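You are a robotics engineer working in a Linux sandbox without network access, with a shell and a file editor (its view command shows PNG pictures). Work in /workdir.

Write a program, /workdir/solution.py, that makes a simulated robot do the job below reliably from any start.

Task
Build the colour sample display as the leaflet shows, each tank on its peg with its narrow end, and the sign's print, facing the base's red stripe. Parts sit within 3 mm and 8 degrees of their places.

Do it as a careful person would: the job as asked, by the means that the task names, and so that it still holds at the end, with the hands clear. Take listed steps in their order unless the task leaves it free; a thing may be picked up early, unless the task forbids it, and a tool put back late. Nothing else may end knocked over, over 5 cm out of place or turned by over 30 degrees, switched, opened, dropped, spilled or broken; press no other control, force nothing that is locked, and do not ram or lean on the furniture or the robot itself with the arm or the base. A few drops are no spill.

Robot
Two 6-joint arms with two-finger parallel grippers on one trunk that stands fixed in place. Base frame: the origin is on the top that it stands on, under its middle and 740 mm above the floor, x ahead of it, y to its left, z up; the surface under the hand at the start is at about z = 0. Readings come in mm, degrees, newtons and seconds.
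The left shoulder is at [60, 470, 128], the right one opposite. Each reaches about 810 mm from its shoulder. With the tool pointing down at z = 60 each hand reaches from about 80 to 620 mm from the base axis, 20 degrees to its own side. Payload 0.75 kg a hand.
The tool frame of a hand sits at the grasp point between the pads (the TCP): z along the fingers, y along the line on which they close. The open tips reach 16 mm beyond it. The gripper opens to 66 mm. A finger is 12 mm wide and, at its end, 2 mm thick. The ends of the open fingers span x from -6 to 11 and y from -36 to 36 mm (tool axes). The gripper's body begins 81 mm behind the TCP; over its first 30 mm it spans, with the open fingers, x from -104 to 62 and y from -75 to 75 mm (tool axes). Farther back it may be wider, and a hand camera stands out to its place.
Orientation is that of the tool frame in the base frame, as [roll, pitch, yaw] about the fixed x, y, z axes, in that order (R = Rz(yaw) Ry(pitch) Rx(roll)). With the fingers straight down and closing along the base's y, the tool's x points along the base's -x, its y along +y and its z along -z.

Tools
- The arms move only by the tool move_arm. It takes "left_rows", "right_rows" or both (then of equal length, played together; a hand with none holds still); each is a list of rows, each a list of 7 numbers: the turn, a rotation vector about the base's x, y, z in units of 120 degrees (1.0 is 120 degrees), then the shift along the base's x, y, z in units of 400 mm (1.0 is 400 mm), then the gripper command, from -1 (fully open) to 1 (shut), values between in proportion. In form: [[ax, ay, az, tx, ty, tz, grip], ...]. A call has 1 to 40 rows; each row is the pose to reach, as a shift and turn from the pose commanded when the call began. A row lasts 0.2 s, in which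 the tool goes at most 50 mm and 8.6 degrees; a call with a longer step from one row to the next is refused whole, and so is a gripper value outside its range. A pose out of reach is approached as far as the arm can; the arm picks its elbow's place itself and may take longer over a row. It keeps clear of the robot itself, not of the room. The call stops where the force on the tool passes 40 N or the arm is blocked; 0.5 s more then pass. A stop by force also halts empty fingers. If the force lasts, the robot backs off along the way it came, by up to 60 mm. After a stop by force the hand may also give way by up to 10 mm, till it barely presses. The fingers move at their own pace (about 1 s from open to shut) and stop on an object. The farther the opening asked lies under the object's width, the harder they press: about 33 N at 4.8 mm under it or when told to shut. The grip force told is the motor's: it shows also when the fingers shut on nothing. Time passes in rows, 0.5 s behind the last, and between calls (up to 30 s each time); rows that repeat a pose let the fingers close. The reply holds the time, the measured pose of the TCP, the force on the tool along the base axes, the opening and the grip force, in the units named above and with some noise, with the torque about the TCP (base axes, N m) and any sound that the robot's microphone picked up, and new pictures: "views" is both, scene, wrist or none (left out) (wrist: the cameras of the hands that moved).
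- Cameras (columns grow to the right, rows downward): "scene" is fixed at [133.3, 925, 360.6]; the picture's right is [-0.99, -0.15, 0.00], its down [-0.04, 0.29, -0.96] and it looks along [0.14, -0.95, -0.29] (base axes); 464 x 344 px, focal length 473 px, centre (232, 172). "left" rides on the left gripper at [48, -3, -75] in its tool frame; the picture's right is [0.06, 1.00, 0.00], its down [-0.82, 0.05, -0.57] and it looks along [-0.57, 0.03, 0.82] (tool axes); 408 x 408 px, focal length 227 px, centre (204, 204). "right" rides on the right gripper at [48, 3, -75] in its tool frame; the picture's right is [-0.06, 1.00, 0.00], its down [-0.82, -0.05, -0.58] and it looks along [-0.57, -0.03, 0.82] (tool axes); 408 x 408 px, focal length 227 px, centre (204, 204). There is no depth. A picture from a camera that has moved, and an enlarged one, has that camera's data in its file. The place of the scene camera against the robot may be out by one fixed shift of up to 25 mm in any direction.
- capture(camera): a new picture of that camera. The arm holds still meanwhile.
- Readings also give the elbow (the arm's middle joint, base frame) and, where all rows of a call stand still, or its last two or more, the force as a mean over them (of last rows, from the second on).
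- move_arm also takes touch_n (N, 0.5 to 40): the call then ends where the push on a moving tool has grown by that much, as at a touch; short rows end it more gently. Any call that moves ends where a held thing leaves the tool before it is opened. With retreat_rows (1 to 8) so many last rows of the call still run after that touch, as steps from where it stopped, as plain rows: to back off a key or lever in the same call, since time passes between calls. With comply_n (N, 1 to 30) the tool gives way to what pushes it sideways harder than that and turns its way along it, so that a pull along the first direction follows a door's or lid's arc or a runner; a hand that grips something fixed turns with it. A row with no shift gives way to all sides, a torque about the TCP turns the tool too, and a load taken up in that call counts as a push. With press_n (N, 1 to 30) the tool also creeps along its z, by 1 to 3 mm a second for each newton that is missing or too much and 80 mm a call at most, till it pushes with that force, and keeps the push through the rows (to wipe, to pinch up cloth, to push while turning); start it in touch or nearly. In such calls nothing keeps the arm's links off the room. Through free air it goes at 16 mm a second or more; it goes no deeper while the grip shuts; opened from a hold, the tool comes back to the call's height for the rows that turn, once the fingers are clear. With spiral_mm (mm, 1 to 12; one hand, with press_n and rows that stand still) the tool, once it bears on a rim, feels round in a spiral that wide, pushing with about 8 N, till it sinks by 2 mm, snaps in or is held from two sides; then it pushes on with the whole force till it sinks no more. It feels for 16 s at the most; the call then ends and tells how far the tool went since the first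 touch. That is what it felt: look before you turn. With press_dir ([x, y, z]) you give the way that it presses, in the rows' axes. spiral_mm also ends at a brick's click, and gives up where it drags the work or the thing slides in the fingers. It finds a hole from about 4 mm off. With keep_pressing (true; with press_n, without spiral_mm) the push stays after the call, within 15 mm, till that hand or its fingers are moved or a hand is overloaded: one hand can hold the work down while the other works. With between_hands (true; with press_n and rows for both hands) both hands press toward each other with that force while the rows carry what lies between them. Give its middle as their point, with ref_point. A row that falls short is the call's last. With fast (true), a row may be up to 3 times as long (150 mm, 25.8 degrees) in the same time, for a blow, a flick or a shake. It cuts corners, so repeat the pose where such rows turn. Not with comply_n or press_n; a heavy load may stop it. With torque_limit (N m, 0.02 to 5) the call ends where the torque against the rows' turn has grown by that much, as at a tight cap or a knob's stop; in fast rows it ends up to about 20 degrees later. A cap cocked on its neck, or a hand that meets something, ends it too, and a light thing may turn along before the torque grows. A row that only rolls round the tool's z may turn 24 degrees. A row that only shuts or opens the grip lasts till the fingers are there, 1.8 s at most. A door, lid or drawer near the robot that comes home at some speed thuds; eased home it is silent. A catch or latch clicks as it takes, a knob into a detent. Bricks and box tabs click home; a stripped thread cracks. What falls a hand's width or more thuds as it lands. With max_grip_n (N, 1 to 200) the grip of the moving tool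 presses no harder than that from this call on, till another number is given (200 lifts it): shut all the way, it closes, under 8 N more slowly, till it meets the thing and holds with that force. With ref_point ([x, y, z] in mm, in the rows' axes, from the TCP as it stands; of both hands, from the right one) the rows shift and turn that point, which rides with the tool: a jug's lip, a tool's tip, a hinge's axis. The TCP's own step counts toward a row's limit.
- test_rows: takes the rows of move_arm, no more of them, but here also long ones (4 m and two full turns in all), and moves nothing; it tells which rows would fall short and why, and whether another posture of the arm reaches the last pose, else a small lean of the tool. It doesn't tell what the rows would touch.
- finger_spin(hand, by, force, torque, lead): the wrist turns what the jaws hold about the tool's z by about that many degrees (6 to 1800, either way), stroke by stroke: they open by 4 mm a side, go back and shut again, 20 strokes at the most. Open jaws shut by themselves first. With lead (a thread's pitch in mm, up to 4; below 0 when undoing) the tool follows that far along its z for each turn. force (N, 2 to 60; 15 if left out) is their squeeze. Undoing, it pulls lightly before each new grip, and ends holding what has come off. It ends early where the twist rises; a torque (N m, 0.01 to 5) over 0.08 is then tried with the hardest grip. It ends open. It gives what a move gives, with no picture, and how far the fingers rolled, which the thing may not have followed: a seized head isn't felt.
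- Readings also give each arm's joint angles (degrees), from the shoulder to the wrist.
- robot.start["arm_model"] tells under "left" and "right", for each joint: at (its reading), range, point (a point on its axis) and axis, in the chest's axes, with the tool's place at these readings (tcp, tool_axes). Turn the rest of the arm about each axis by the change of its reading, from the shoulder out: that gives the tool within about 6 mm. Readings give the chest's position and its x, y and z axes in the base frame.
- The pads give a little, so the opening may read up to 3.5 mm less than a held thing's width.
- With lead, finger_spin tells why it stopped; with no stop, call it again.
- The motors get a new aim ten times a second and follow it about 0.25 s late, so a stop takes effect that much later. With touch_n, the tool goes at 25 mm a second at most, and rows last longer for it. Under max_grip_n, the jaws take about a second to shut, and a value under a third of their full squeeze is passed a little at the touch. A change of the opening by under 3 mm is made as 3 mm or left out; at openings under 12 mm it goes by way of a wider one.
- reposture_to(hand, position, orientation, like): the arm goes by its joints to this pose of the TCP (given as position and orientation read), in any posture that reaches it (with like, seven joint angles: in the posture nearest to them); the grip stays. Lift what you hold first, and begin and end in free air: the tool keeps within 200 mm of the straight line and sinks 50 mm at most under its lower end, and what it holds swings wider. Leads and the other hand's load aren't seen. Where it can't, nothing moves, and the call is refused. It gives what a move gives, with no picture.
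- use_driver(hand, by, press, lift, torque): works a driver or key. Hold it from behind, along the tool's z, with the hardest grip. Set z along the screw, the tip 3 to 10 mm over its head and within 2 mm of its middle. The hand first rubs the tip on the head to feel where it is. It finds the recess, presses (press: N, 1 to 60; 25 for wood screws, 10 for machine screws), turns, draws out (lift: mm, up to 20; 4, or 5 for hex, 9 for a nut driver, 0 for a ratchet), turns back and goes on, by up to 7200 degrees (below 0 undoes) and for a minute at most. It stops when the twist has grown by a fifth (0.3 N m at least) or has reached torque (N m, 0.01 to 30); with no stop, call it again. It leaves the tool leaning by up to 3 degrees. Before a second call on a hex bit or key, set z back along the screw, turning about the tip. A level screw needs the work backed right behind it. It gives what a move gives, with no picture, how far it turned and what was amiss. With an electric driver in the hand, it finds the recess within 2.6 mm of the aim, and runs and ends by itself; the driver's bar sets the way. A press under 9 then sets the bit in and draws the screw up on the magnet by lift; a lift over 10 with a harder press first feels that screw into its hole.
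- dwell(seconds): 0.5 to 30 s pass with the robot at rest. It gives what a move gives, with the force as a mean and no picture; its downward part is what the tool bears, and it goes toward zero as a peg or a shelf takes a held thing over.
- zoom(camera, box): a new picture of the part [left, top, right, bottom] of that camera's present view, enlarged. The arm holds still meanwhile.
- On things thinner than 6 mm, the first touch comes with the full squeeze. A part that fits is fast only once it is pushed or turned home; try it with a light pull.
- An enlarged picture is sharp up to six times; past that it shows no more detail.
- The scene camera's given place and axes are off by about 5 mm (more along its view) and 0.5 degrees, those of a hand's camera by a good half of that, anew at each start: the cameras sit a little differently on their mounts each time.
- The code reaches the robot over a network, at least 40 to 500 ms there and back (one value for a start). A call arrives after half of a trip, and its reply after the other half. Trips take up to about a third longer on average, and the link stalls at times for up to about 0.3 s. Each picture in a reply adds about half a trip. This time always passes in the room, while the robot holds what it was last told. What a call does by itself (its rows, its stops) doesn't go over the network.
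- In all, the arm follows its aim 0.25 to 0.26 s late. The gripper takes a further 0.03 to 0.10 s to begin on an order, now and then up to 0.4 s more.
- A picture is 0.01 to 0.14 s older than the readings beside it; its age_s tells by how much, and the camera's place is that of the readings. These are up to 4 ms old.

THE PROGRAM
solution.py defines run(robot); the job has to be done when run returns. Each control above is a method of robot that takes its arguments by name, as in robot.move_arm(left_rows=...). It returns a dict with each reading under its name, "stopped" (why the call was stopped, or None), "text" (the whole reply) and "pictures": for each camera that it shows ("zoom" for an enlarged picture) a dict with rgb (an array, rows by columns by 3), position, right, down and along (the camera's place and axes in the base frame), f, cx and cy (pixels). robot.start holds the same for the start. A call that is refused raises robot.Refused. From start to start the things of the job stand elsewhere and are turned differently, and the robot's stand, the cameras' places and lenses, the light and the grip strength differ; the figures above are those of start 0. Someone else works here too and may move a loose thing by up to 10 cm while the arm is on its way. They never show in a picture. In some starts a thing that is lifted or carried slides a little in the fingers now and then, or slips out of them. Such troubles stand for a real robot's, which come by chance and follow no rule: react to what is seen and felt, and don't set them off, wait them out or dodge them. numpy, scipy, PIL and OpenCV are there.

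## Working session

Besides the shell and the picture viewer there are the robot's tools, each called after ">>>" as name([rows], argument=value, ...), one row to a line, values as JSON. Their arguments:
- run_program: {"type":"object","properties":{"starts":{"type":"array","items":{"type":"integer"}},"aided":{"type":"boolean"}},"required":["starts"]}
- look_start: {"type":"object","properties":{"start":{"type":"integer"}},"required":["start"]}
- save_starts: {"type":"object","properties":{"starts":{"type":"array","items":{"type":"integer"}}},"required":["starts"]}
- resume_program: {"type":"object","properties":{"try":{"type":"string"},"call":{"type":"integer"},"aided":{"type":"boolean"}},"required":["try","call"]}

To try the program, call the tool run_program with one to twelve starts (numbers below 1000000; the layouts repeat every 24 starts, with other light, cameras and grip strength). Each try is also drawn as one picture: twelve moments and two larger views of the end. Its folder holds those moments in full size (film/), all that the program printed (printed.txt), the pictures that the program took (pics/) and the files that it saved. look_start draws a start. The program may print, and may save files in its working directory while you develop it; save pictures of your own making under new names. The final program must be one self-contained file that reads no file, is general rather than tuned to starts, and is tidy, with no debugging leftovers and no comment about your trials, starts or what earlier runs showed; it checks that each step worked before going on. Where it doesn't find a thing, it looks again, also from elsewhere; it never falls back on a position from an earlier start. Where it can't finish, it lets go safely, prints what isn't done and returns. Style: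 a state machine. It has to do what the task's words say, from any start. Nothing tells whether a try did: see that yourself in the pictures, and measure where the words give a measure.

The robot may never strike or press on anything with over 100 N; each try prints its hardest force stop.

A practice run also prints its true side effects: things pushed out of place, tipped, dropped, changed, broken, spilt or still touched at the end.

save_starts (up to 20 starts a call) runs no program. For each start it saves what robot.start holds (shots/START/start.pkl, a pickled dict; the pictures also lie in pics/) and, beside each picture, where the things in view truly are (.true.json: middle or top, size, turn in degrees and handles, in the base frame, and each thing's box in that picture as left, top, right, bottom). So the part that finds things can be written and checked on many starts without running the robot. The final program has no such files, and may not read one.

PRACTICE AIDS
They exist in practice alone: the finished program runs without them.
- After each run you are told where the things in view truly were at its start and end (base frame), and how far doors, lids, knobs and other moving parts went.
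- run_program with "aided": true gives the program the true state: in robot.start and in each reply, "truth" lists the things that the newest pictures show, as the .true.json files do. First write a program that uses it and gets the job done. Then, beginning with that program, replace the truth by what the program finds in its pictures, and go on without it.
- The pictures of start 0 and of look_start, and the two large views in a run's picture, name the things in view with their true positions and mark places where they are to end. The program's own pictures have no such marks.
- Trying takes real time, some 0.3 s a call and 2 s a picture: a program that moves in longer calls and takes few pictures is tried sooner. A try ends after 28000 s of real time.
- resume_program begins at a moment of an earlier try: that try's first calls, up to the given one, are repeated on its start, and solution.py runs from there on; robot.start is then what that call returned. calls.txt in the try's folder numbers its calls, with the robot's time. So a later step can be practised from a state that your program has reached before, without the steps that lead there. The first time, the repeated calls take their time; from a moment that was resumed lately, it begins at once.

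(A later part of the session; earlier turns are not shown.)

```bash
cd /workdir; sed -n 1,40p src/d_arm.py; cat src/e_find.py src/f_cell.py
```

```text
# ----------------------------------------------------------------------------------------------
# The arms: kinematics, calibration, and moving soft joints precisely
# ----------------------------------------------------------------------------------------------
UPPER_ARM, FOREARM, HAND = np.array([59.55, 0, 300]), 300.0, 199.8
LOW, HIGH = np.array([-60, -42, 21, -100, 14, -171]), np.array([115, 72, 164, 100, 122, 171])
PARKED = np.array([14.0, -22, 100, 0, 102, 0])
SAG = np.array([0, 0.16, 0.10, 0.6, 0.2, 0.1])
TRAIL = np.array([0.31, 0.6, 0.45, 0.15, 0.16, 0.4])
FRICTION = np.array([0.25, 0.58, 0.33, 0.05, 0.08, 0.18])
MOST_SLACK, MOST_TURN = np.array([0.5, 2.0, 0.9, 0.6, 0.4, 0.4]), 0.7
TOUCH_FORCE, PRESS_FORCE = 2.0, 7.0
ERROR_SPREAD = np.r_[[0.35] * 3, [2.5] * 3, 1.2, 0.6, 0.6, 3.5, 2, 2, 0.06, 0.2, 0.3, 0.3, [3.5] * 3]
UNCALIBRATED_SLOP, MAX_OPENING = 25.0, 66.0
ROW_SHIFT, ROW_TURN, MAX_ROWS = 38.0, 8.0, 40


class Setback(Exception):
    """A step could not be made or did not work."""


class DisplayMoved(Setback):
    """The display does not show where it stood."""


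class RackMoved(Setback):
    """A part does not show where it stood in the rack."""


class BadHold(Setback):
    """The part can't be fitted as it is held."""


def camera_pose(picture):
    u, _, vt = np.linalg.svd(np.array([picture['right'], picture['down'], picture['along']], float).T)
    return pose(picture['position'], u @ vt)


def line(A, B, step=12.0):


# ----------------------------------------------------------------------------------------------
# Finding things by their colour. Hues are log(red/green) and log(blue/green), relative to the table's wood.
# ----------------------------------------------------------------------------------------------
HUES = {'wood': (0.02, -0.03), 'grey': (-0.15, 0.27), 'blue': (-0.40, 0.80), 'purple': (0.25, 0.85),
        'red': (0.85, 0.33), 'orange': (0.52, -0.38), 'yellow': (0.05, -0.85), 'green': (-0.78, -0.17),
        'teal': (-0.90, 0.32)}
SHADES = {'black': (-9, -0.35), 'white': (-0.3, 9), 'pale': (-0.6, 9)}


def tones(rgb):
    logs = np.log(cv2.GaussianBlur(rgb.astype(np.float32), (0, 0), 1) + 8)
    return np.dstack([logs[..., 0] - logs[..., 1], logs[..., 2] - logs[..., 1], logs.mean(2)])


def wood_tone(views):
    """How the table looks to the camera that took these views."""
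    pixels = np.vstack([tones(view.rgb)[::3, ::3][view.blind[::3, ::3] == 0] for view in views])
    wood = np.median(pixels[abs(pixels[:, 0] - pixels[:, 1] - 0.55) < 0.33], axis=0)
    for _ in range(3):
        wood = np.median(pixels[np.linalg.norm(pixels[:, :2] - wood[:2], axis=1) < 0.12], axis=0)
    return wood


def coloured(view, colour):
    """The view's pixels of that colour."""
    if view.hues is None:
        tone = tones(view.rgb) - view.arm.wood
        hues = np.array(list(HUES.values()), np.float32)
        view.hues = (np.clip(tone[..., :2], (-0.9, -0.75), 0.9) @ hues.T - (hues ** 2).sum(1) / 2).argmax(2).astype(np.uint8)
        view.shade = tone[..., 2]
    if colour == 'printed':
        return ~coloured(view, 'wood')
    if colour in SHADES:
        return coloured(view, 'grey') & (view.shade > SHADES[colour][0]) & (view.shade < SHADES[colour][1])
    return view.hues == list(HUES).index(colour)


def lying(shape, *turns):
    """The poses in which the shape, so turned, rests on the table with its middle over the origin."""
    return [pose(-R @ shape.middle * (1, 1, 0) - (shape.corners @ R[2]).min() * Z, R) for R in turns]


def probes(shape, section, step):
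    """Points on the shape and just round it, in the plane of its broadest section."""
    steps = np.arange(-70, 71) * step
    points = apply(section, grid(steps, steps, [0]))
    solid = (shape.distances(points) < 0).reshape(len(steps), -1).astype(np.uint8)
    order = np.random.default_rng(0).permutation(len(points))
    inward, outward = (cv2.distanceTransform(mask, cv2.DIST_L2, 3).ravel()[order] for mask in (solid, 1 - solid))
    points = points[order]
    return (np.vstack([points[inward > 3.5][:15], points[(inward > 1.5) & (inward < 3.5)][:25]]),
            points[(outward > 2) & (outward < 4.5)][:40])


class Kind:
    """How a shape is found: its probes, the poses in which it may rest, and how far off a find may be."""

    def __init__(self, shape, inside_and_around, rests, turn, shift, two_ways=False, area=TABLE):
        self.shape, (self.inside, self.around), self.rests = shape, inside_and_around, np.array(rests)
        self.turn, self.shift, self.two_ways, self.area = turn, shift, two_ways, area

    def spread(self, T):
        return play(T, self.turn, self.shift, pose(apply(T, self.shape.middle), level(T)))

    def ways_round(self, T):
        """T, and T turned round if the colour's patch doesn't tell the two apart."""
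        middle = pose(apply(T, self.inside.mean(0)))
        return [T, middle @ HALF_TURN @ inv(middle) @ T][:1 + self.two_ways]

    def upsets(self, T):
        """Other ways up in which the shape may lie about there after a fall."""
        return []


class TankKind(Kind):
    """A tank is hunted as if it stood. It may also lie on its side or its back, with its narrow end dipping."""

    def spread(self, T):
        if tilt_of(T) < 45:
            return super().spread(T)
        return play(T, (4, 10, 12), (4, 4, 0.8), pose(apply(T, TANK.middle), level(T)))

    def upsets(self, T):
        rests = lying(TANK, np.eye(3), *(rx(8) @ ry(side * roll) for roll in (102, 132, 165) for side in (-1, 1)))
        return [P @ rest for P in self.ways_round(pose(apply(T, TANK.middle) * (1, 1, 0), level(T))) for rest in rests]


def hunt(views, kind, colour, things, rng):
    """Poses at which the kind covers pixels of the colour and no more, as (contrast, pose)."""
    rests, area, maps = kind.rests, kind.area, []
    for view in views:
        mine = coloured(view, colour)
        hidden = view.mask([solid for thing in things for solid in thing.solids()])
        alike = view.mask([solid for thing in things for solid in thing.solids(colour)])
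        unknown = (view.blind | cv2.dilate(alike, np.ones((5, 5), np.uint8)) | hidden & ~mine) > 0
        mine = cv2.morphologyEx((mine & ~unknown).astype(np.uint8), cv2.MORPH_OPEN, np.ones((2, 2), np.uint8))
        pixels = np.argwhere(mine)[:, ::-1]
        spots, rays = view.on_plane(pixels, 20), unit(view.rays(pixels))
        rays = rays[((spots[:, :2] > area[0]) & (spots[:, :2] < area[1])).all(1) & (rays[:, 2] < -0.5)]
        if len(rays) > 12:
            layers = cv2.GaussianBlur(np.dstack([mine, ~unknown]).astype(np.float32), (0, 0), 1.2)
            layers[[0, -1]] = layers[:, [0, -1]] = 0
            maps.append((view, layers, np.c_[np.broadcast_to(view.eye, rays.shape), rays]))
    if not maps:
        return []
    seeds = np.vstack([seeds for _, _, seeds in maps])

    def poses(guesses):
        return pose(guesses[:, :3] * (1, 1, 0), rz(guesses[:, 2])) @ rests[guesses[:, 3].astype(int)]

    def contrast(guesses):
        points = apply(poses(guesses), np.vstack([kind.inside, kind.around])).astype(np.float32)
        sums = 0
        for view, layers, _ in maps:
            local = (points - view.eye.astype(np.float32)) @ view.T[:3, :3].astype(np.float32)
            scale = np.float32(view.f) / np.maximum(local[..., 2], 1)
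            u, v = (local[..., k] * scale + np.float32(view.centre[k]) for k in range(2))
            sums = sums + cv2.remap(layers, u, v, cv2.INTER_LINEAR)
        inside, around = (part.mean(1) for part in np.split(sums, [len(kind.inside)], 1))
        return inside[:, 0] / (inside[:, 1] + 0.25) - around[:, 0] / (around[:, 1] + 0.05)

    def leaders(guesses, count, apart):
        guesses = guesses[((guesses[:, :2] > area[0]) & (guesses[:, :2] < area[1])).all(1)]
        if not len(guesses):
            return guesses
        guesses, chosen = guesses[np.argsort(-contrast(guesses))], []
        while len(guesses) and len(chosen) < count:
            chosen.append(guesses[0])
            gap = guesses - guesses[0]
            turn = abs((gap[:, 2] + 180) % 360 - 180)
            guesses = guesses[(np.hypot(gap[:, 0], gap[:, 1]) > apart) | (turn > 40) | (gap[:, 3] != 0)]
        return np.array(chosen)

    count, size = 4000, norm(kind.shape.box[0] - kind.shape.middle)
    guesses = np.c_[np.zeros((count, 2)), rng.uniform(-180, 180, count), rng.integers(len(rests), size=count)]
    points = np.einsum('nij,nj->ni', poses(guesses)[:, :3], np.c_[rng.choice(kind.inside, count), np.ones(count)])
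    eyes, rays = np.split(rng.choice(seeds, count), 2, 1)
    guesses[:, :2] = (eyes + rays * (points - eyes)[:, 2:] / rays[:, 2:] - points)[:, :2]
    for step in np.geomspace(0.3, 0.02, 7):
        guesses = leaders(guesses, 12, 0.4 * size)
        jitter = rng.standard_normal((len(guesses), 50, 4)) * [step * size, step * size, step * 60, 0]
        guesses = np.vstack([guesses, (guesses[:, None] + jitter * rng.random((50, 1))).reshape(-1, 4)])
    guesses = leaders(guesses, 6, 0.4 * size)
    return list(zip(contrast(guesses), poses(guesses))) if len(guesses) else []


def on_leaflet(xs, ups):
    return apply(pose((0, 1, 2), rx(55)), grid(xs, ups, [0]))


def stock_kind(shape):
    """The parts in the rack are found together, by the sign's colour."""
    return Kind(shape, [apply(IN_RACK[2], points) for points in probes(SIGN, pose(R=rx(90)), 2.5)],
                [pose(RACK_TOP * Z)], (0.5, 0.5, 2), (6, 6, 1), True)


STRIPE = rectangle(0, -78.6, 0.5, 129, 6)
KINDS = {kind.shape: kind for kind in (
    Kind(BASE, probes(BASE, pose(-5 * Z), 3), [pose(BASE_TOP * Z)], (0.2, 0.2, 3), (6, 6, 0.7), True),
    Kind(LEAFLET, (on_leaflet((-198, -180, -90, 0, 90, 180, 198), (12, 35, 80, 150)), np.vstack([
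        on_leaflet((-226, 226), (0, 15, 30, 50, 75)), grid(range(-200, 201, 40), [-13], [0])])),
        [pose((0, -95, 0))], (0.5, 0.2, 4), (12, 9, 1.5), area=np.array([(400, -300), (800, 300)])),
    Kind(SHELF, probes(SHELF, pose(-3 * Z), 2.5),
         [pose(6 * Z), pose(22 * Z), pose(15 * Z, ry(5)), pose(20 * Z, rx(17))], (7, 3, 2), (5, 4, 4)),
    Kind(PANEL, probes(PANEL, pose(R=ry(90)), 2), lying(PANEL, ry(90), ry(-90)), 3, 4),
    Kind(SIGN, probes(SIGN, pose(R=rx(90)), 2), lying(SIGN, rx(90), rx(-90)), 3, 4),
    TankKind(TANK, probes(TANK, pose(11 * Z), 1.6), [np.eye(4)], (0.3, 0.3, 10), (4, 4, 0.25), True))}


# ----------------------------------------------------------------------------------------------
# The work cell: what stands where, getting about in it, and looking at it
# ----------------------------------------------------------------------------------------------
MARGIN, FLOOR_MARGIN = 16.0, 45.0
UNSEEN_TABLE = solid_shape(grid((-60, 800), (-700, 900), (0, 110)), grid((580, 900), (260, 900), (0, 320)))
UNSEEN_LEAFLET = solid_shape(np.vstack([grid((460, 800), (-270, 320), [0]), grid((645, 800), (-270, 320), [270])]))
POSTER_ROLLS = grid((-165, 0), (930, 1500), (0, 320))
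WALLS = solid_shape(grid((0, 200), (-200, 2000), (0, 900)), grid((-2000, 200), (-200, 0), (0, 900)), POSTER_ROLLS)
CLUTTER = solid_shape(grid((150, 900), (0, 600), (0, 80)))
NEAREST_CORNER = np.array([735.0, -580, 0])


class Thing:
    """Something on the table. T is None while its pose is unknown; it was picked from source, and last known near."""

    def __init__(self, name, shape, colour, T=None):
        self.name, self.shape, self.colour, self.T = name, shape, colour, T
        self.kind, self.holder, self.place, self.seated = KINDS.get(shape), None, None, False
        self.source = self.near = None

    @property
    def body(self):
        return self.shape, self.T if self.holder is None else self.holder.tool @ inv(self.holder.grasp)

    def solids(self, colour=None):
        """Its solids; given a colour, only those that may show it."""
        shape, T = self.body
        if colour in (None, 'printed', *SHADES) and shape is not RACK or self.colour in ('printed', colour):
            return [apply(T, solid) for solid in shape.solids]
        return [apply(T, STRIPE)] * (shape is BASE and colour == 'red')


class Cell:
    """Both arms and what is known of the things."""

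    def __init__(self, robot):
        self.robot = robot
        self.arms = self.left, self.right = Arm(robot, 'left'), Arm(robot, 'right')
        self.left.other, self.right.other = self.right, self.left
        self.base, self.rack = Thing('base', BASE, 'black'), Thing('rack', RACK, 'wood')
        self.leaflet, self.sign = Thing('leaflet', LEAFLET, 'printed'), Thing('sign', SIGN, 'teal')
        self.panels = [Thing('side panel', PANEL, 'pale') for _ in range(2)]
        self.shelves = [Thing('shelf', SHELF, 'white') for _ in range(2)]
        self.tanks = [Thing(colour + ' tank', TANK, colour) for colour in UPPER_ROW + LOWER_ROW]
        self.parts = self.panels + self.shelves + self.tanks + [self.sign]
        places = ([(x, 9, 0) for x in SLOTS] + [(0, -36, 36), (0, 28, 74)]
                  + [(x, y, z) for y, z in ((28, 74), (-36, 36)) for x in PEGS] + [(0, 70, 76)])
        for part, place in zip(self.parts, places):
            part.place = pose(place)
        self.things = [self.base, self.rack, self.leaflet] + self.parts
        self.walls = Thing('walls', WALLS, 'printed', pose(NEAREST_CORNER))
        self.room = [Thing('fixtures', FIXTURES, 'printed', np.eye(4)), self.walls]
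        self.rng = np.random.default_rng(0)

    @property
    def racked(self):
        """The parts that have not been taken from the rack, with their poses in it."""
        return {part: P for part, P in zip(self.panels + [self.sign], IN_RACK) if part.source is None}

    def free_arms(self, point):
        """The arms that hold nothing, the nearest to the point first."""
        return sorted((arm for arm in self.arms if arm.part is None), key=lambda arm: norm(arm.shoulder - point))

    def move_display(self, T):
        self.base.T = T
        for part in self.parts:
            if part.seated:
                part.T = T @ part.place

    def bodies(self, *skip):
        return [thing.body for thing in self.things if thing.T is not None and thing not in skip]

    def known(self, *skip):
        """The room and the things that have been located."""
        things = self.room + [thing for thing in self.things if thing.T is not None and thing not in skip]
        if self.rack.T is not None:
            things.append(Thing('clutter', CLUTTER, 'printed', pose((self.rack.T[1, 3] + 92) * Y)))
        return things

    def obstacles(self, *skip):
        """All that is known, and whatever may be where nothing has been located yet."""
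        unseen = [UNSEEN_TABLE] * (self.rack.T is None) + [UNSEEN_LEAFLET] * (self.leaflet.T is None)
        return [thing.body for thing in self.known(*skip)] + [(shape, np.eye(4)) for shape in unseen]

    def clearance(self, arm, qs, alone=False):
        """For each joint vector, the room round the arm and its load. MARGIN is enough to travel."""
        load = None if arm.part is None else apply(inv(arm.grasp), arm.part.shape.skin)
        spheres = arm.spheres(qs, arm.opening, load)
        room = np.minimum(gaps(spheres, self.obstacles(arm.part)), heights(spheres) * MARGIN / FLOOR_MARGIN)
        room = np.minimum(room, arm.own_gaps(qs, arm.opening, load))
        return room if alone else np.minimum(room, gaps(spheres, arm.other.bodies(), 60.0) / 2)

    # Getting about
    def passable(self, arm, a, b, ends):
        """Whether the straight way between two joint vectors is clear. Next to the route's ends, less room will do."""
        qs = np.linspace(a, b, int((abs(b - a) * LEVERS).sum() / 18) + 2)
        corners = apply(arm.forward(qs), HAND_REACH)
        need = MARGIN
        for q, room in ends:
            away = np.linalg.norm(corners - apply(arm.forward(q), HAND_REACH), axis=2).max(1)
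            need = np.minimum(need, room - 1.5 + 0.15 * np.maximum(away - 30, 0))
        return all((self.clearance(arm, qs[k::4]) >= need[k::4]).all() for k in (2, 0, 1, 3) if k < len(qs))

    def vias(self, arm, start, goal):
        """Joint vectors worth passing through: first those that lead up and away from the ends, then any."""
        def hoisted(q, angle):
            return q + angle * np.array([0, -1, 0, 0, 1, 0])

        yield goal
        for step in (1, 2, 3.5, 6):
            for q in (start, goal):
                tool = arm.tool_at(q)
                yield hoisted(q, 5 * step)
                yield from (arm.joints_for(T) for T in (shifted(tool, 35 * step * Z), tool @ pose(-35 * step * Z)))
                around = arm.joints_for(shifted(tool, 25 * step * unit(self.rng.standard_normal((24, 3)))))
                yield around[self.clearance(arm, around).argmax()]
            yield hoisted((start + goal) / 2, 7 * step)
        for _ in range(150):
            shares = np.clip(self.rng.normal(self.rng.random(), 0.4, 6), 0, 1)
            yield hoisted(start + (goal - start) * shares + self.rng.normal(0, 12, 6), self.rng.uniform(0, 35))

    def route(self, arm, goal):
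        """Joint vectors that lead to the goal through free air, or None. Ways are grown from both ends."""
        def extended(ways, q):
            nearest = sorted(ways, key=lambda way: effort(way[-1] - q))[:2]
            return next((way + [q] for way in nearest if self.passable(arm, way[-1], q, ends)), None)

        ends = list(zip((arm.q, goal), self.clearance(arm, np.array([arm.q, goal]))))
        trees = [[arm.q]], [[goal]]
        for q in self.vias(arm, arm.q, goal):
            out, back = (extended(ways, q if q is goal else np.clip(q, LOW + 2, HIGH - 2)) for ways in trees)
            if out and back:
                way, route = out + back[-2::-1], []
                while len(way) > 1:
                    k = next(k for k in range(len(way) - 1, 0, -1) if k == 1 or self.passable(arm, way[0], way[k], ends))
                    way = way[k:]
                    route.append(way[0])
                return route
            for ways, way in zip(trees, (out, back)):
                if way and q is not goal:
                    ways.append(way)
        return None

    def travel(self, arm, goal):
        """Takes the arm to a joint vector, after parking the other arm if that is in the way. False if it can't."""
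        if abs(goal - arm.q).max() < 1:
            return True
        crowded = gaps(arm.spheres(goal[None], MAX_OPENING), arm.other.bodies(), 60.0)[0] < 2 * MARGIN
        way = None if crowded and arm.other.part is None else self.route(arm, goal)
        if way is None and arm.other.part is None and abs(arm.other.q - PARKED).max() > 5:
            for q in self.route(arm.other, PARKED) or []:
                arm.other.follow(q[None])
            way = self.route(arm, goal)
        for q in way or []:
            arm.follow(q[None])
        return way is not None

    # Looking
    def look(self, arm, points=None):
        """A view from the arm's camera, enlarged round the points if any are given."""
        box = None if points is None else arm.box_round(points)
        if box is None:
            picture = self.robot.capture(camera=arm.name)['pictures'][arm.name]
        else:
            picture = self.robot.zoom(camera=arm.name, box=box)['pictures']['zoom']
        return View(arm, picture)

    def viewpoints(self, arm, targets, distances, count):
        """Free joint vectors from which the camera has one of the target points before it, at such a distance."""
        size = 3000
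        yaw, lean, roll = (self.rng.uniform(*limits, size) for limits in ((-180, 180), (-40, 65), (-35, 35)))
        R = upright(yaw, lean, roll)
        sight = R @ unit(np.array([-0.15, 0, 1]))
        eyes = self.rng.choice(targets, size) - sight * self.rng.uniform(*distances, (size, 1))
        tools = pose(eyes - R @ arm.mount[:3, 3], R)
        tools = tools[arm.room(tools) > 7][:3 * count]
        if not len(tools):
            return []
        qs = arm.joints_for(tools)
        qs = qs[np.argsort(effort(qs - arm.q) * self.rng.random(len(qs)))][:2 * count]
        return qs[self.clearance(arm, qs, alone=arm.other.part is None) >= MARGIN][:count]

    def go_to_best(self, arm, qs, worth):
        """Goes to the viewpoint whose camera is worth most, given the way there. False if none can be reached."""
        values = np.array([worth(Camera(arm, q)) / (1 + effort(q - arm.q) / 25) for q in qs])
        return any(values[k] > 0 and self.travel(arm, qs[k]) for k in np.argsort(-values)[:4])

    def look_from_best(self, arm, qs, worth, points=None):
        return self.look(arm, points) if self.go_to_best(arm, qs, worth) else None


def effort(turns):
    """Roughly the seconds that such turns of the joints take."""
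    return np.linalg.norm(turns * [1.2, 1.3, 1.1, 1, 1, 1], axis=-1) / 40


LEVERS = np.array([9.0, 10, 7, 4, 4, 2.5])
HAND_REACH = np.array([(-120, 0, 60), (120, 0, 60), (0, 78, -90), (0, -78, -90)])
```

```bash
cd /workdir; cat src/g_calibrate.py src/h_scout.py
```

```text
# ----------------------------------------------------------------------------------------------
# Calibration: the base, seen from many postures, shows how the cameras and joints differ from their readings
# ----------------------------------------------------------------------------------------------
BASE_SPREAD = np.array([0.1, 0.1, 30, 100, 100, 0.5])
SIGHTING_NOISE = np.diag([0.07] * 3 + [0.35] * 3) ** 2


class Calibration:
    """Estimates the errors of both arms and the base's pose; z holds them in units of their spreads."""

    def __init__(self, arms, base):
        self.arms, self.first_guess = arms, base
        self.z = np.zeros(2 * len(ERROR_SPREAD) + 6)
        self.covariance = np.eye(len(self.z))
        self.sightings = {arm: [] for arm in arms}

    def base(self, z=None):
        return nudge(self.first_guess, (self.z if z is None else z)[-6:] * BASE_SPREAD)

    def errors(self, arm, z):
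        return z[:-6].reshape(2, -1)[self.arms.index(arm)] * ERROR_SPREAD

    def misses(self, z, arm, qs, seen):
        return difference(arm.camera_at(qs, self.errors(arm, z)) @ seen, self.base(z))

    def doubt(self, arm, qs):
        """For each joint vector, the covariance of where the base will appear."""
        seen = inv(arm.camera_at(qs)) @ self.base()
        J = np.stack([100 * self.misses(self.z + 0.01 * e, arm, qs, seen) for e in np.eye(len(self.z))], -1)
        return J @ self.covariance @ np.swapaxes(J, 1, 2) + SIGHTING_NOISE

    def add(self, view, fit):
        """Takes in one sighting of the base. A sighting that the others contradict is thrown out."""
        weight = np.linalg.cholesky(np.linalg.inv(fit.covariance + SIGHTING_NOISE)).T
        mine = self.sightings[view.arm]
        mine.append((view.q, inv(view.T) @ fit.T, weight))
        self.solve()
        faults = np.linalg.norm(self.faults(self.z, view.arm), axis=1)
        if faults.max() > 12:
            del mine[faults.argmax()]
            self.solve()

    def faults(self, z, arm):
        qs, seen, weights = map(np.array, zip(*self.sightings[arm]))
        return np.einsum('nij,nj->ni', weights, self.misses(z, arm, qs, seen))

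    def solve(self):
        def residuals(z):
            return np.concatenate([self.faults(z, arm).ravel() for arm in self.arms if self.sightings[arm]] + [z])

        solution = least_squares(residuals, self.z, loss='soft_l1', f_scale=2.5, ftol=1e-4, max_nfev=20)
        self.z, self.covariance = solution.x, np.linalg.inv(solution.jac.T @ solution.jac)
        for arm in self.arms:
            arm.errors = self.errors(arm, self.z)
            arm.slop = UNCALIBRATED_SLOP * max(1 - len(self.sightings[arm]) / 4, 0)


# ----------------------------------------------------------------------------------------------
# Scouting: surveying the table, and finding and measuring the things on it
# ----------------------------------------------------------------------------------------------
SPOTS = grid(np.arange(0, 800, 30), np.arange(-690, 470, 30), [15])
PRINTED_BAND = grid(range(-90, 91, 3), [0], range(38, 62, 3))


class Scout:
    """Takes the pictures of the table. views holds those of the survey. Once wary, it reckons with fallen things."""

    def __init__(self, cell):
        self.cell = cell
        self.views, self.plain, self.looked_last, self.wary = [], None, None, False

    def explore(self, arm, worth):
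        """Looks over the spots that are worth most, and marks down those that were seen."""
        def seen(camera):
            ways = SPOTS - camera.eye
            ranges = np.linalg.norm(ways, axis=1)
            return camera.sees(SPOTS, 10) * np.clip(2.4 * -ways[:, 2] / ranges - 1.1, 0, 1) * (ranges < 650)

        cell = self.cell
        arm.set_opening(MAX_OPENING)
        worth *= cell.walls.shape.distances(apply(inv(cell.walls.T), SPOTS)) > -110 * (cell.rack.T is None)
        near = worth * (np.linalg.norm(SPOTS - arm.shoulder, axis=1) < 720) + 1e-9
        qs = cell.viewpoints(arm, cell.rng.choice(SPOTS, 200, p=near / near.sum()), (330, 520), 70)
        view = cell.look_from_best(arm, qs, lambda camera: seen(camera) @ worth)
        if view is not None:
            worth *= 1 - 0.8 * seen(view) * unhidden(SPOTS + 15 * Z, view.eye, cell.bodies())
        return view

    def survey(self, arm, count):
        """Looks over the arm's own side of the table, and learns how its camera sees the wood."""
        worth = np.clip(1 - arm.side * SPOTS[:, 1] / 120, 0, 1)
        self.views += [view for view in (self.explore(arm, worth) for _ in range(count)) if view is not None]
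        arm.wood = wood_tone([view for view in self.views if view.arm is arm] or [self.cell.look(arm)])

    # Calibrating
    def sight_base(self, view):
        """The base's fit in this one view, without any knowledge of its place; None if it doesn't show."""
        fits = []
        for contrast, T in hunt([view], KINDS[BASE], 'black', [], self.cell.rng)[:2]:
            for guess in (T, T @ HALF_TURN):
                stripe = apply(guess, grid(range(-110, 111, 20), range(-95, -60, 4), [0]))
                if contrast > 0.3 and share_of(view, 'red', stripe) > 0.12:
                    fits.append(locate([view], BASE, guess, play(guess, (2.5, 2.5, 4), 9)))
        best = max(fits, key=lambda fit: fit.score, default=None)
        return best if best is not None and best.quality > 0.65 and best.found > 80 else None

    def first_sighting(self):
        """A calibration begun from the survey's best sight of the base; None if there is none."""
        sightings = [(view, self.sight_base(view)) for view in self.views]
        sightings = [(view, fit) for view, fit in sightings if fit is not None]
        if not sightings:
            return None
        view, fit = max(sightings, key=lambda sighting: sighting[1].score)
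        calibration = Calibration(self.cell.arms, pose(fit.T[:3, 3] * (1, 1, 0) + BASE_TOP * Z, rz(yaw_of(fit.T))))
        for view, fit in sightings:
            calibration.add(view, fit)
        return calibration

    def calibrate(self, arm, calibration, count):
        """Adds so many sightings from the postures that tell most. False if the base won't show as expected."""
        def worth(camera):
            covariance = expected_covariance(camera, BASE, base, []) + SIGHTING_NOISE
            whole = camera.sees(apply(base, KINDS[BASE].inside)).mean()
            return whole * np.linalg.slogdet(np.eye(6) + np.linalg.solve(covariance, doubts[bytes(camera.q)]))[1]

        wanted = len(calibration.sightings[arm]) + count
        for _ in range(2 * count):
            base = calibration.base()
            qs = self.cell.viewpoints(arm, base[None, :3, 3], (235, 380), 60)
            doubts = dict(zip(map(bytes, qs), calibration.doubt(arm, qs)))
            view = self.cell.look_from_best(arm, qs, worth)
            if view is not None:
                fit = locate([view], BASE, base, 1.3 * np.linalg.cholesky(calibration.doubt(arm, view.q[None])[0]).T)
                fit = fit if fit.quality > 0.65 else self.sight_base(view)
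                if fit is not None:
                    calibration.add(view, fit)
            if len(calibration.sightings[arm]) >= wanted:
                return True
        return False

    # What the survey shows
    def measure_walls(self):
        """Puts the walls where the table's wood ends."""
        def end(ends, lines):
            for reach, points in zip(ends, lines):
                wood = np.concatenate([colour_at(view, 'wood', points) for view in self.views])
                if wood.sum() < 0.5 * len(wood) + 2:
                    break
            return reach

        xs, ys = np.arange(740, 801, 10), np.arange(-585, -700, -10)
        self.cell.walls.T = pose((end(xs, [grid([x], range(-560, -380, 15), [0]) for x in xs]) - 5,
                                  end(ys, [grid(range(200, 700, 30), [y], [0]) for y in ys]) + 5, 0))

    def bare(self, points):
        """Which of these points are over plain wood."""
        size = np.ptp(TABLE, axis=0) // 5
        if self.plain is None:
            squares = grid(*(np.arange(low, high, 5) + 2.5 for low, high in TABLE.T), [0])
            votes = np.zeros(len(squares))
            for view in self.views:
                seen = np.flatnonzero(view.sees(squares) & (unit(view.eye - squares)[:, 2] > 0.65))
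                seen = seen[unhidden(squares[seen] + Z, view.eye, self.cell.bodies())]
                u, v = view.project(squares[seen]).round().astype(int).T
                smooth = view.edge_distances()[1][:, v, u].min(0) > 8
                votes[seen] += np.where(coloured(view, 'wood')[v, u] & smooth, 1, -2)
            self.plain = cv2.erode((votes > 0).reshape(size).astype(np.uint8), np.ones((3, 3), np.uint8))
        i, j = np.moveaxis(np.clip((points[..., :2] - TABLE[0]) // 5, 0, size - 1).astype(int), -1, 0)
        return self.plain[i, j] > 0

    # Finding things
    def identify(self, thing, views, decoys=()):
        """The likeliest pose at which the views show the thing's colour in its shape, or None."""
        cell, kind, fits = self.cell, thing.kind, []
        bodies = cell.bodies(thing)
        finds = hunt(views, kind, thing.colour, cell.known(thing) + list(decoys), cell.rng)
        for contrast, T in finds[:4]:
            if contrast > max(0.15, 0.6 * finds[0][0]) and not any(fit.quality > 0.68 for _, fit in fits):
                clearest = sorted(views, key=lambda view: -clarity(view, kind, T, bodies))[:3]
                fits += [(contrast, locate(clearest, kind.shape, guess, kind.spread(guess), bodies, 0.68))
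                         for guess in kind.ways_round(T)]
        fits = [(contrast + fit.quality, fit.T) for contrast, fit in fits
                if fit.quality > 0.45 or self.wary and contrast > 0.5]
        return max(fits, key=lambda fit: fit[0], default=(0, None))[1]

    def recognise(self, thing, view, guesses, spread, any_way_up=False):
        """Whether the view shows the thing at about one of the guesses. If so, its pose is brought up to date."""
        def fits(poses):
            return [locate([view], thing.shape, T, spread(T), bodies, 0.75) for T in poses]

        bodies = self.cell.bodies(thing)
        best = max(fits(guesses), key=lambda fit: fit.score)
        if any_way_up and best.quality < 0.86 and shows_colour(view, thing, best.T, bodies):
            best = max([best] + fits(thing.kind.upsets(best.T)),
                       key=lambda fit: fit.quality + 0.04 * (tilt_of(fit.T) < 45))
        if best.quality < 0.55 or best.found < 20 or not shows_colour(view, thing, best.T, bodies):
            return False
        thing.T = best.T
        return True

    def inspect(self, thing):
        """A close look at where the thing should be. Returns whether it is there, and the arm that looked."""
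        def worth(camera):
            share = (camera.sees(inside) & unhidden(inside, camera.eye, bodies)).mean()
            return share ** 2 / (0.7 + pose_error(camera, thing.shape, T, bodies, apply(T, thing.shape.box)))

        cell, T = self.cell, thing.T
        middle, size = apply(T, thing.shape.middle), norm(thing.shape.box[0] - thing.shape.middle)
        inside, bodies = apply(T, thing.kind.inside), cell.bodies(thing)
        for arm in cell.free_arms(middle):
            arm.set_opening(MAX_OPENING)
            qs = cell.viewpoints(arm, middle[None], (150 + 0.5 * size, 350 + 0.5 * size), 40)
            view = cell.look_from_best(arm, qs, worth, round_about(thing, 25))
            if view is not None:
                self.looked_last = arm
                there = self.recognise(thing, view, thing.kind.ways_round(T), thing.kind.spread, self.wary)
                if there and thing.shape is SIGN:
                    thing.T = print_side_right(view, thing.T)
                return there, arm
        return False, None

    def find(self, thing):
        """Makes sure where the thing is: looks where it was, else round there, else all over the table."""
        cell, decoys = self.cell, []
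        worth = np.ones(len(SPOTS))
        for T in (thing.T, thing.near):
            if T is not None:
                worth += 10 * np.exp(-(np.linalg.norm((SPOTS - T[:3, 3])[:, :2], axis=1) / 170) ** 2)
        for turn in range(20):
            view = None
            if thing.T is not None:
                there, arm = self.inspect(thing)
                if there:
                    return True
                decoys = decoys[-2:] + [Thing('decoy', thing.shape, 'printed', thing.T)] * (turn > 0)
                thing.T, view = None, arm and cell.look(arm)
            if view is None:
                spot = cell.rng.choice(SPOTS, p=worth ** 2 / (worth ** 2).sum())
                view = self.explore(cell.free_arms(spot)[0], worth)
            if view is not None:
                thing.T = self.identify(thing, [view], decoys)
        thing.T = None
        return False

    def find_rack(self):
        """Finds the rack by the parts that stand in it."""
        cell, racked = self.cell, self.cell.racked.items()
        stock = Thing('stock', Group([(part.shape, P) for part, P in racked]), 'teal', cell.rack.T)
        stock.kind = stock_kind(stock.shape)
        for thing in [cell.rack, *cell.racked]:
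            thing.T = None
        if stock.T is None:
            stock.T = self.identify(stock, self.views)
        cell.rack.T = stock.T
        if self.find(stock):
            for part, P in racked:
                part.T = stock.T @ P
        cell.rack.T = stock.T
        return stock.T is not None


def round_about(thing, margin):
    shape, T = thing.body
    return apply(T, shape.box + margin * np.sign(shape.box - shape.middle))


def clarity(camera, kind, T, bodies):
    """How much of the shape the camera has in view, and how near and how squarely."""
    points = apply(T, kind.inside)
    way = camera.eye - points.mean(0)
    share = (camera.sees(points) & unhidden(points, camera.eye, bodies)).mean()
    return share ** 2 * way[2] / norm(way) ** 2


def colour_at(view, colour, points):
    """For those of the points that are in view, whether they have this colour."""
    u, v = view.project(points[view.sees(points)]).round().astype(int).T
    return coloured(view, colour)[v, u]


def share_of(view, colour, points):
    marks = colour_at(view, colour, points)
    return marks.sum() / (len(marks) + 1)


def shows_colour(view, thing, T, bodies):
    """Whether the thing's colour is there. The flat parts are not asked: their shade goes with the angle."""
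    points = apply(T, thing.kind.inside)
    return thing.shape is not TANK or share_of(view, thing.colour, points[unhidden(points, view.eye, bodies)]) > 0.35


def print_side_right(view, T):
    """The sign's pose T, turned round if the face in view belies where its print is."""
    way = unit(view.eye - T[:3, 3]) @ -T[:3, 1]
    band = colour_at(view, 'teal', apply(T, PRINTED_BAND))
    if abs(way) > 0.3 and len(band) > 150 and (band.mean() > 0.97 if way > 0 else band.mean() < 0.8):
        return T @ HALF_TURN
    return T


def expected_covariance(camera, shape, T, others):
    """How well a picture from this camera would give the shape's pose."""
    points, normals = outline(camera, shape, T, others, 6)
    J = np.einsum('ni,nij->nj', normals, camera.jacobian(apply(T, points), T[:3, 3]))
    return np.linalg.inv(J.T @ J + 0.01 * np.eye(6))


def pose_error(camera, shape, T, others, points, axes=np.eye(3)):
    """By about how many mm along the axes a picture from this camera would misplace the points, as parts of the shape."""
    J = np.concatenate([np.cross(points[:, None] - T[:3, 3], axes) * RAD, np.tile(axes, (len(points), 1, 1))], 2)
    return np.sqrt(np.einsum('nij,jk,nik', J, expected_covariance(camera, shape, T, others), J) / len(points))
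```

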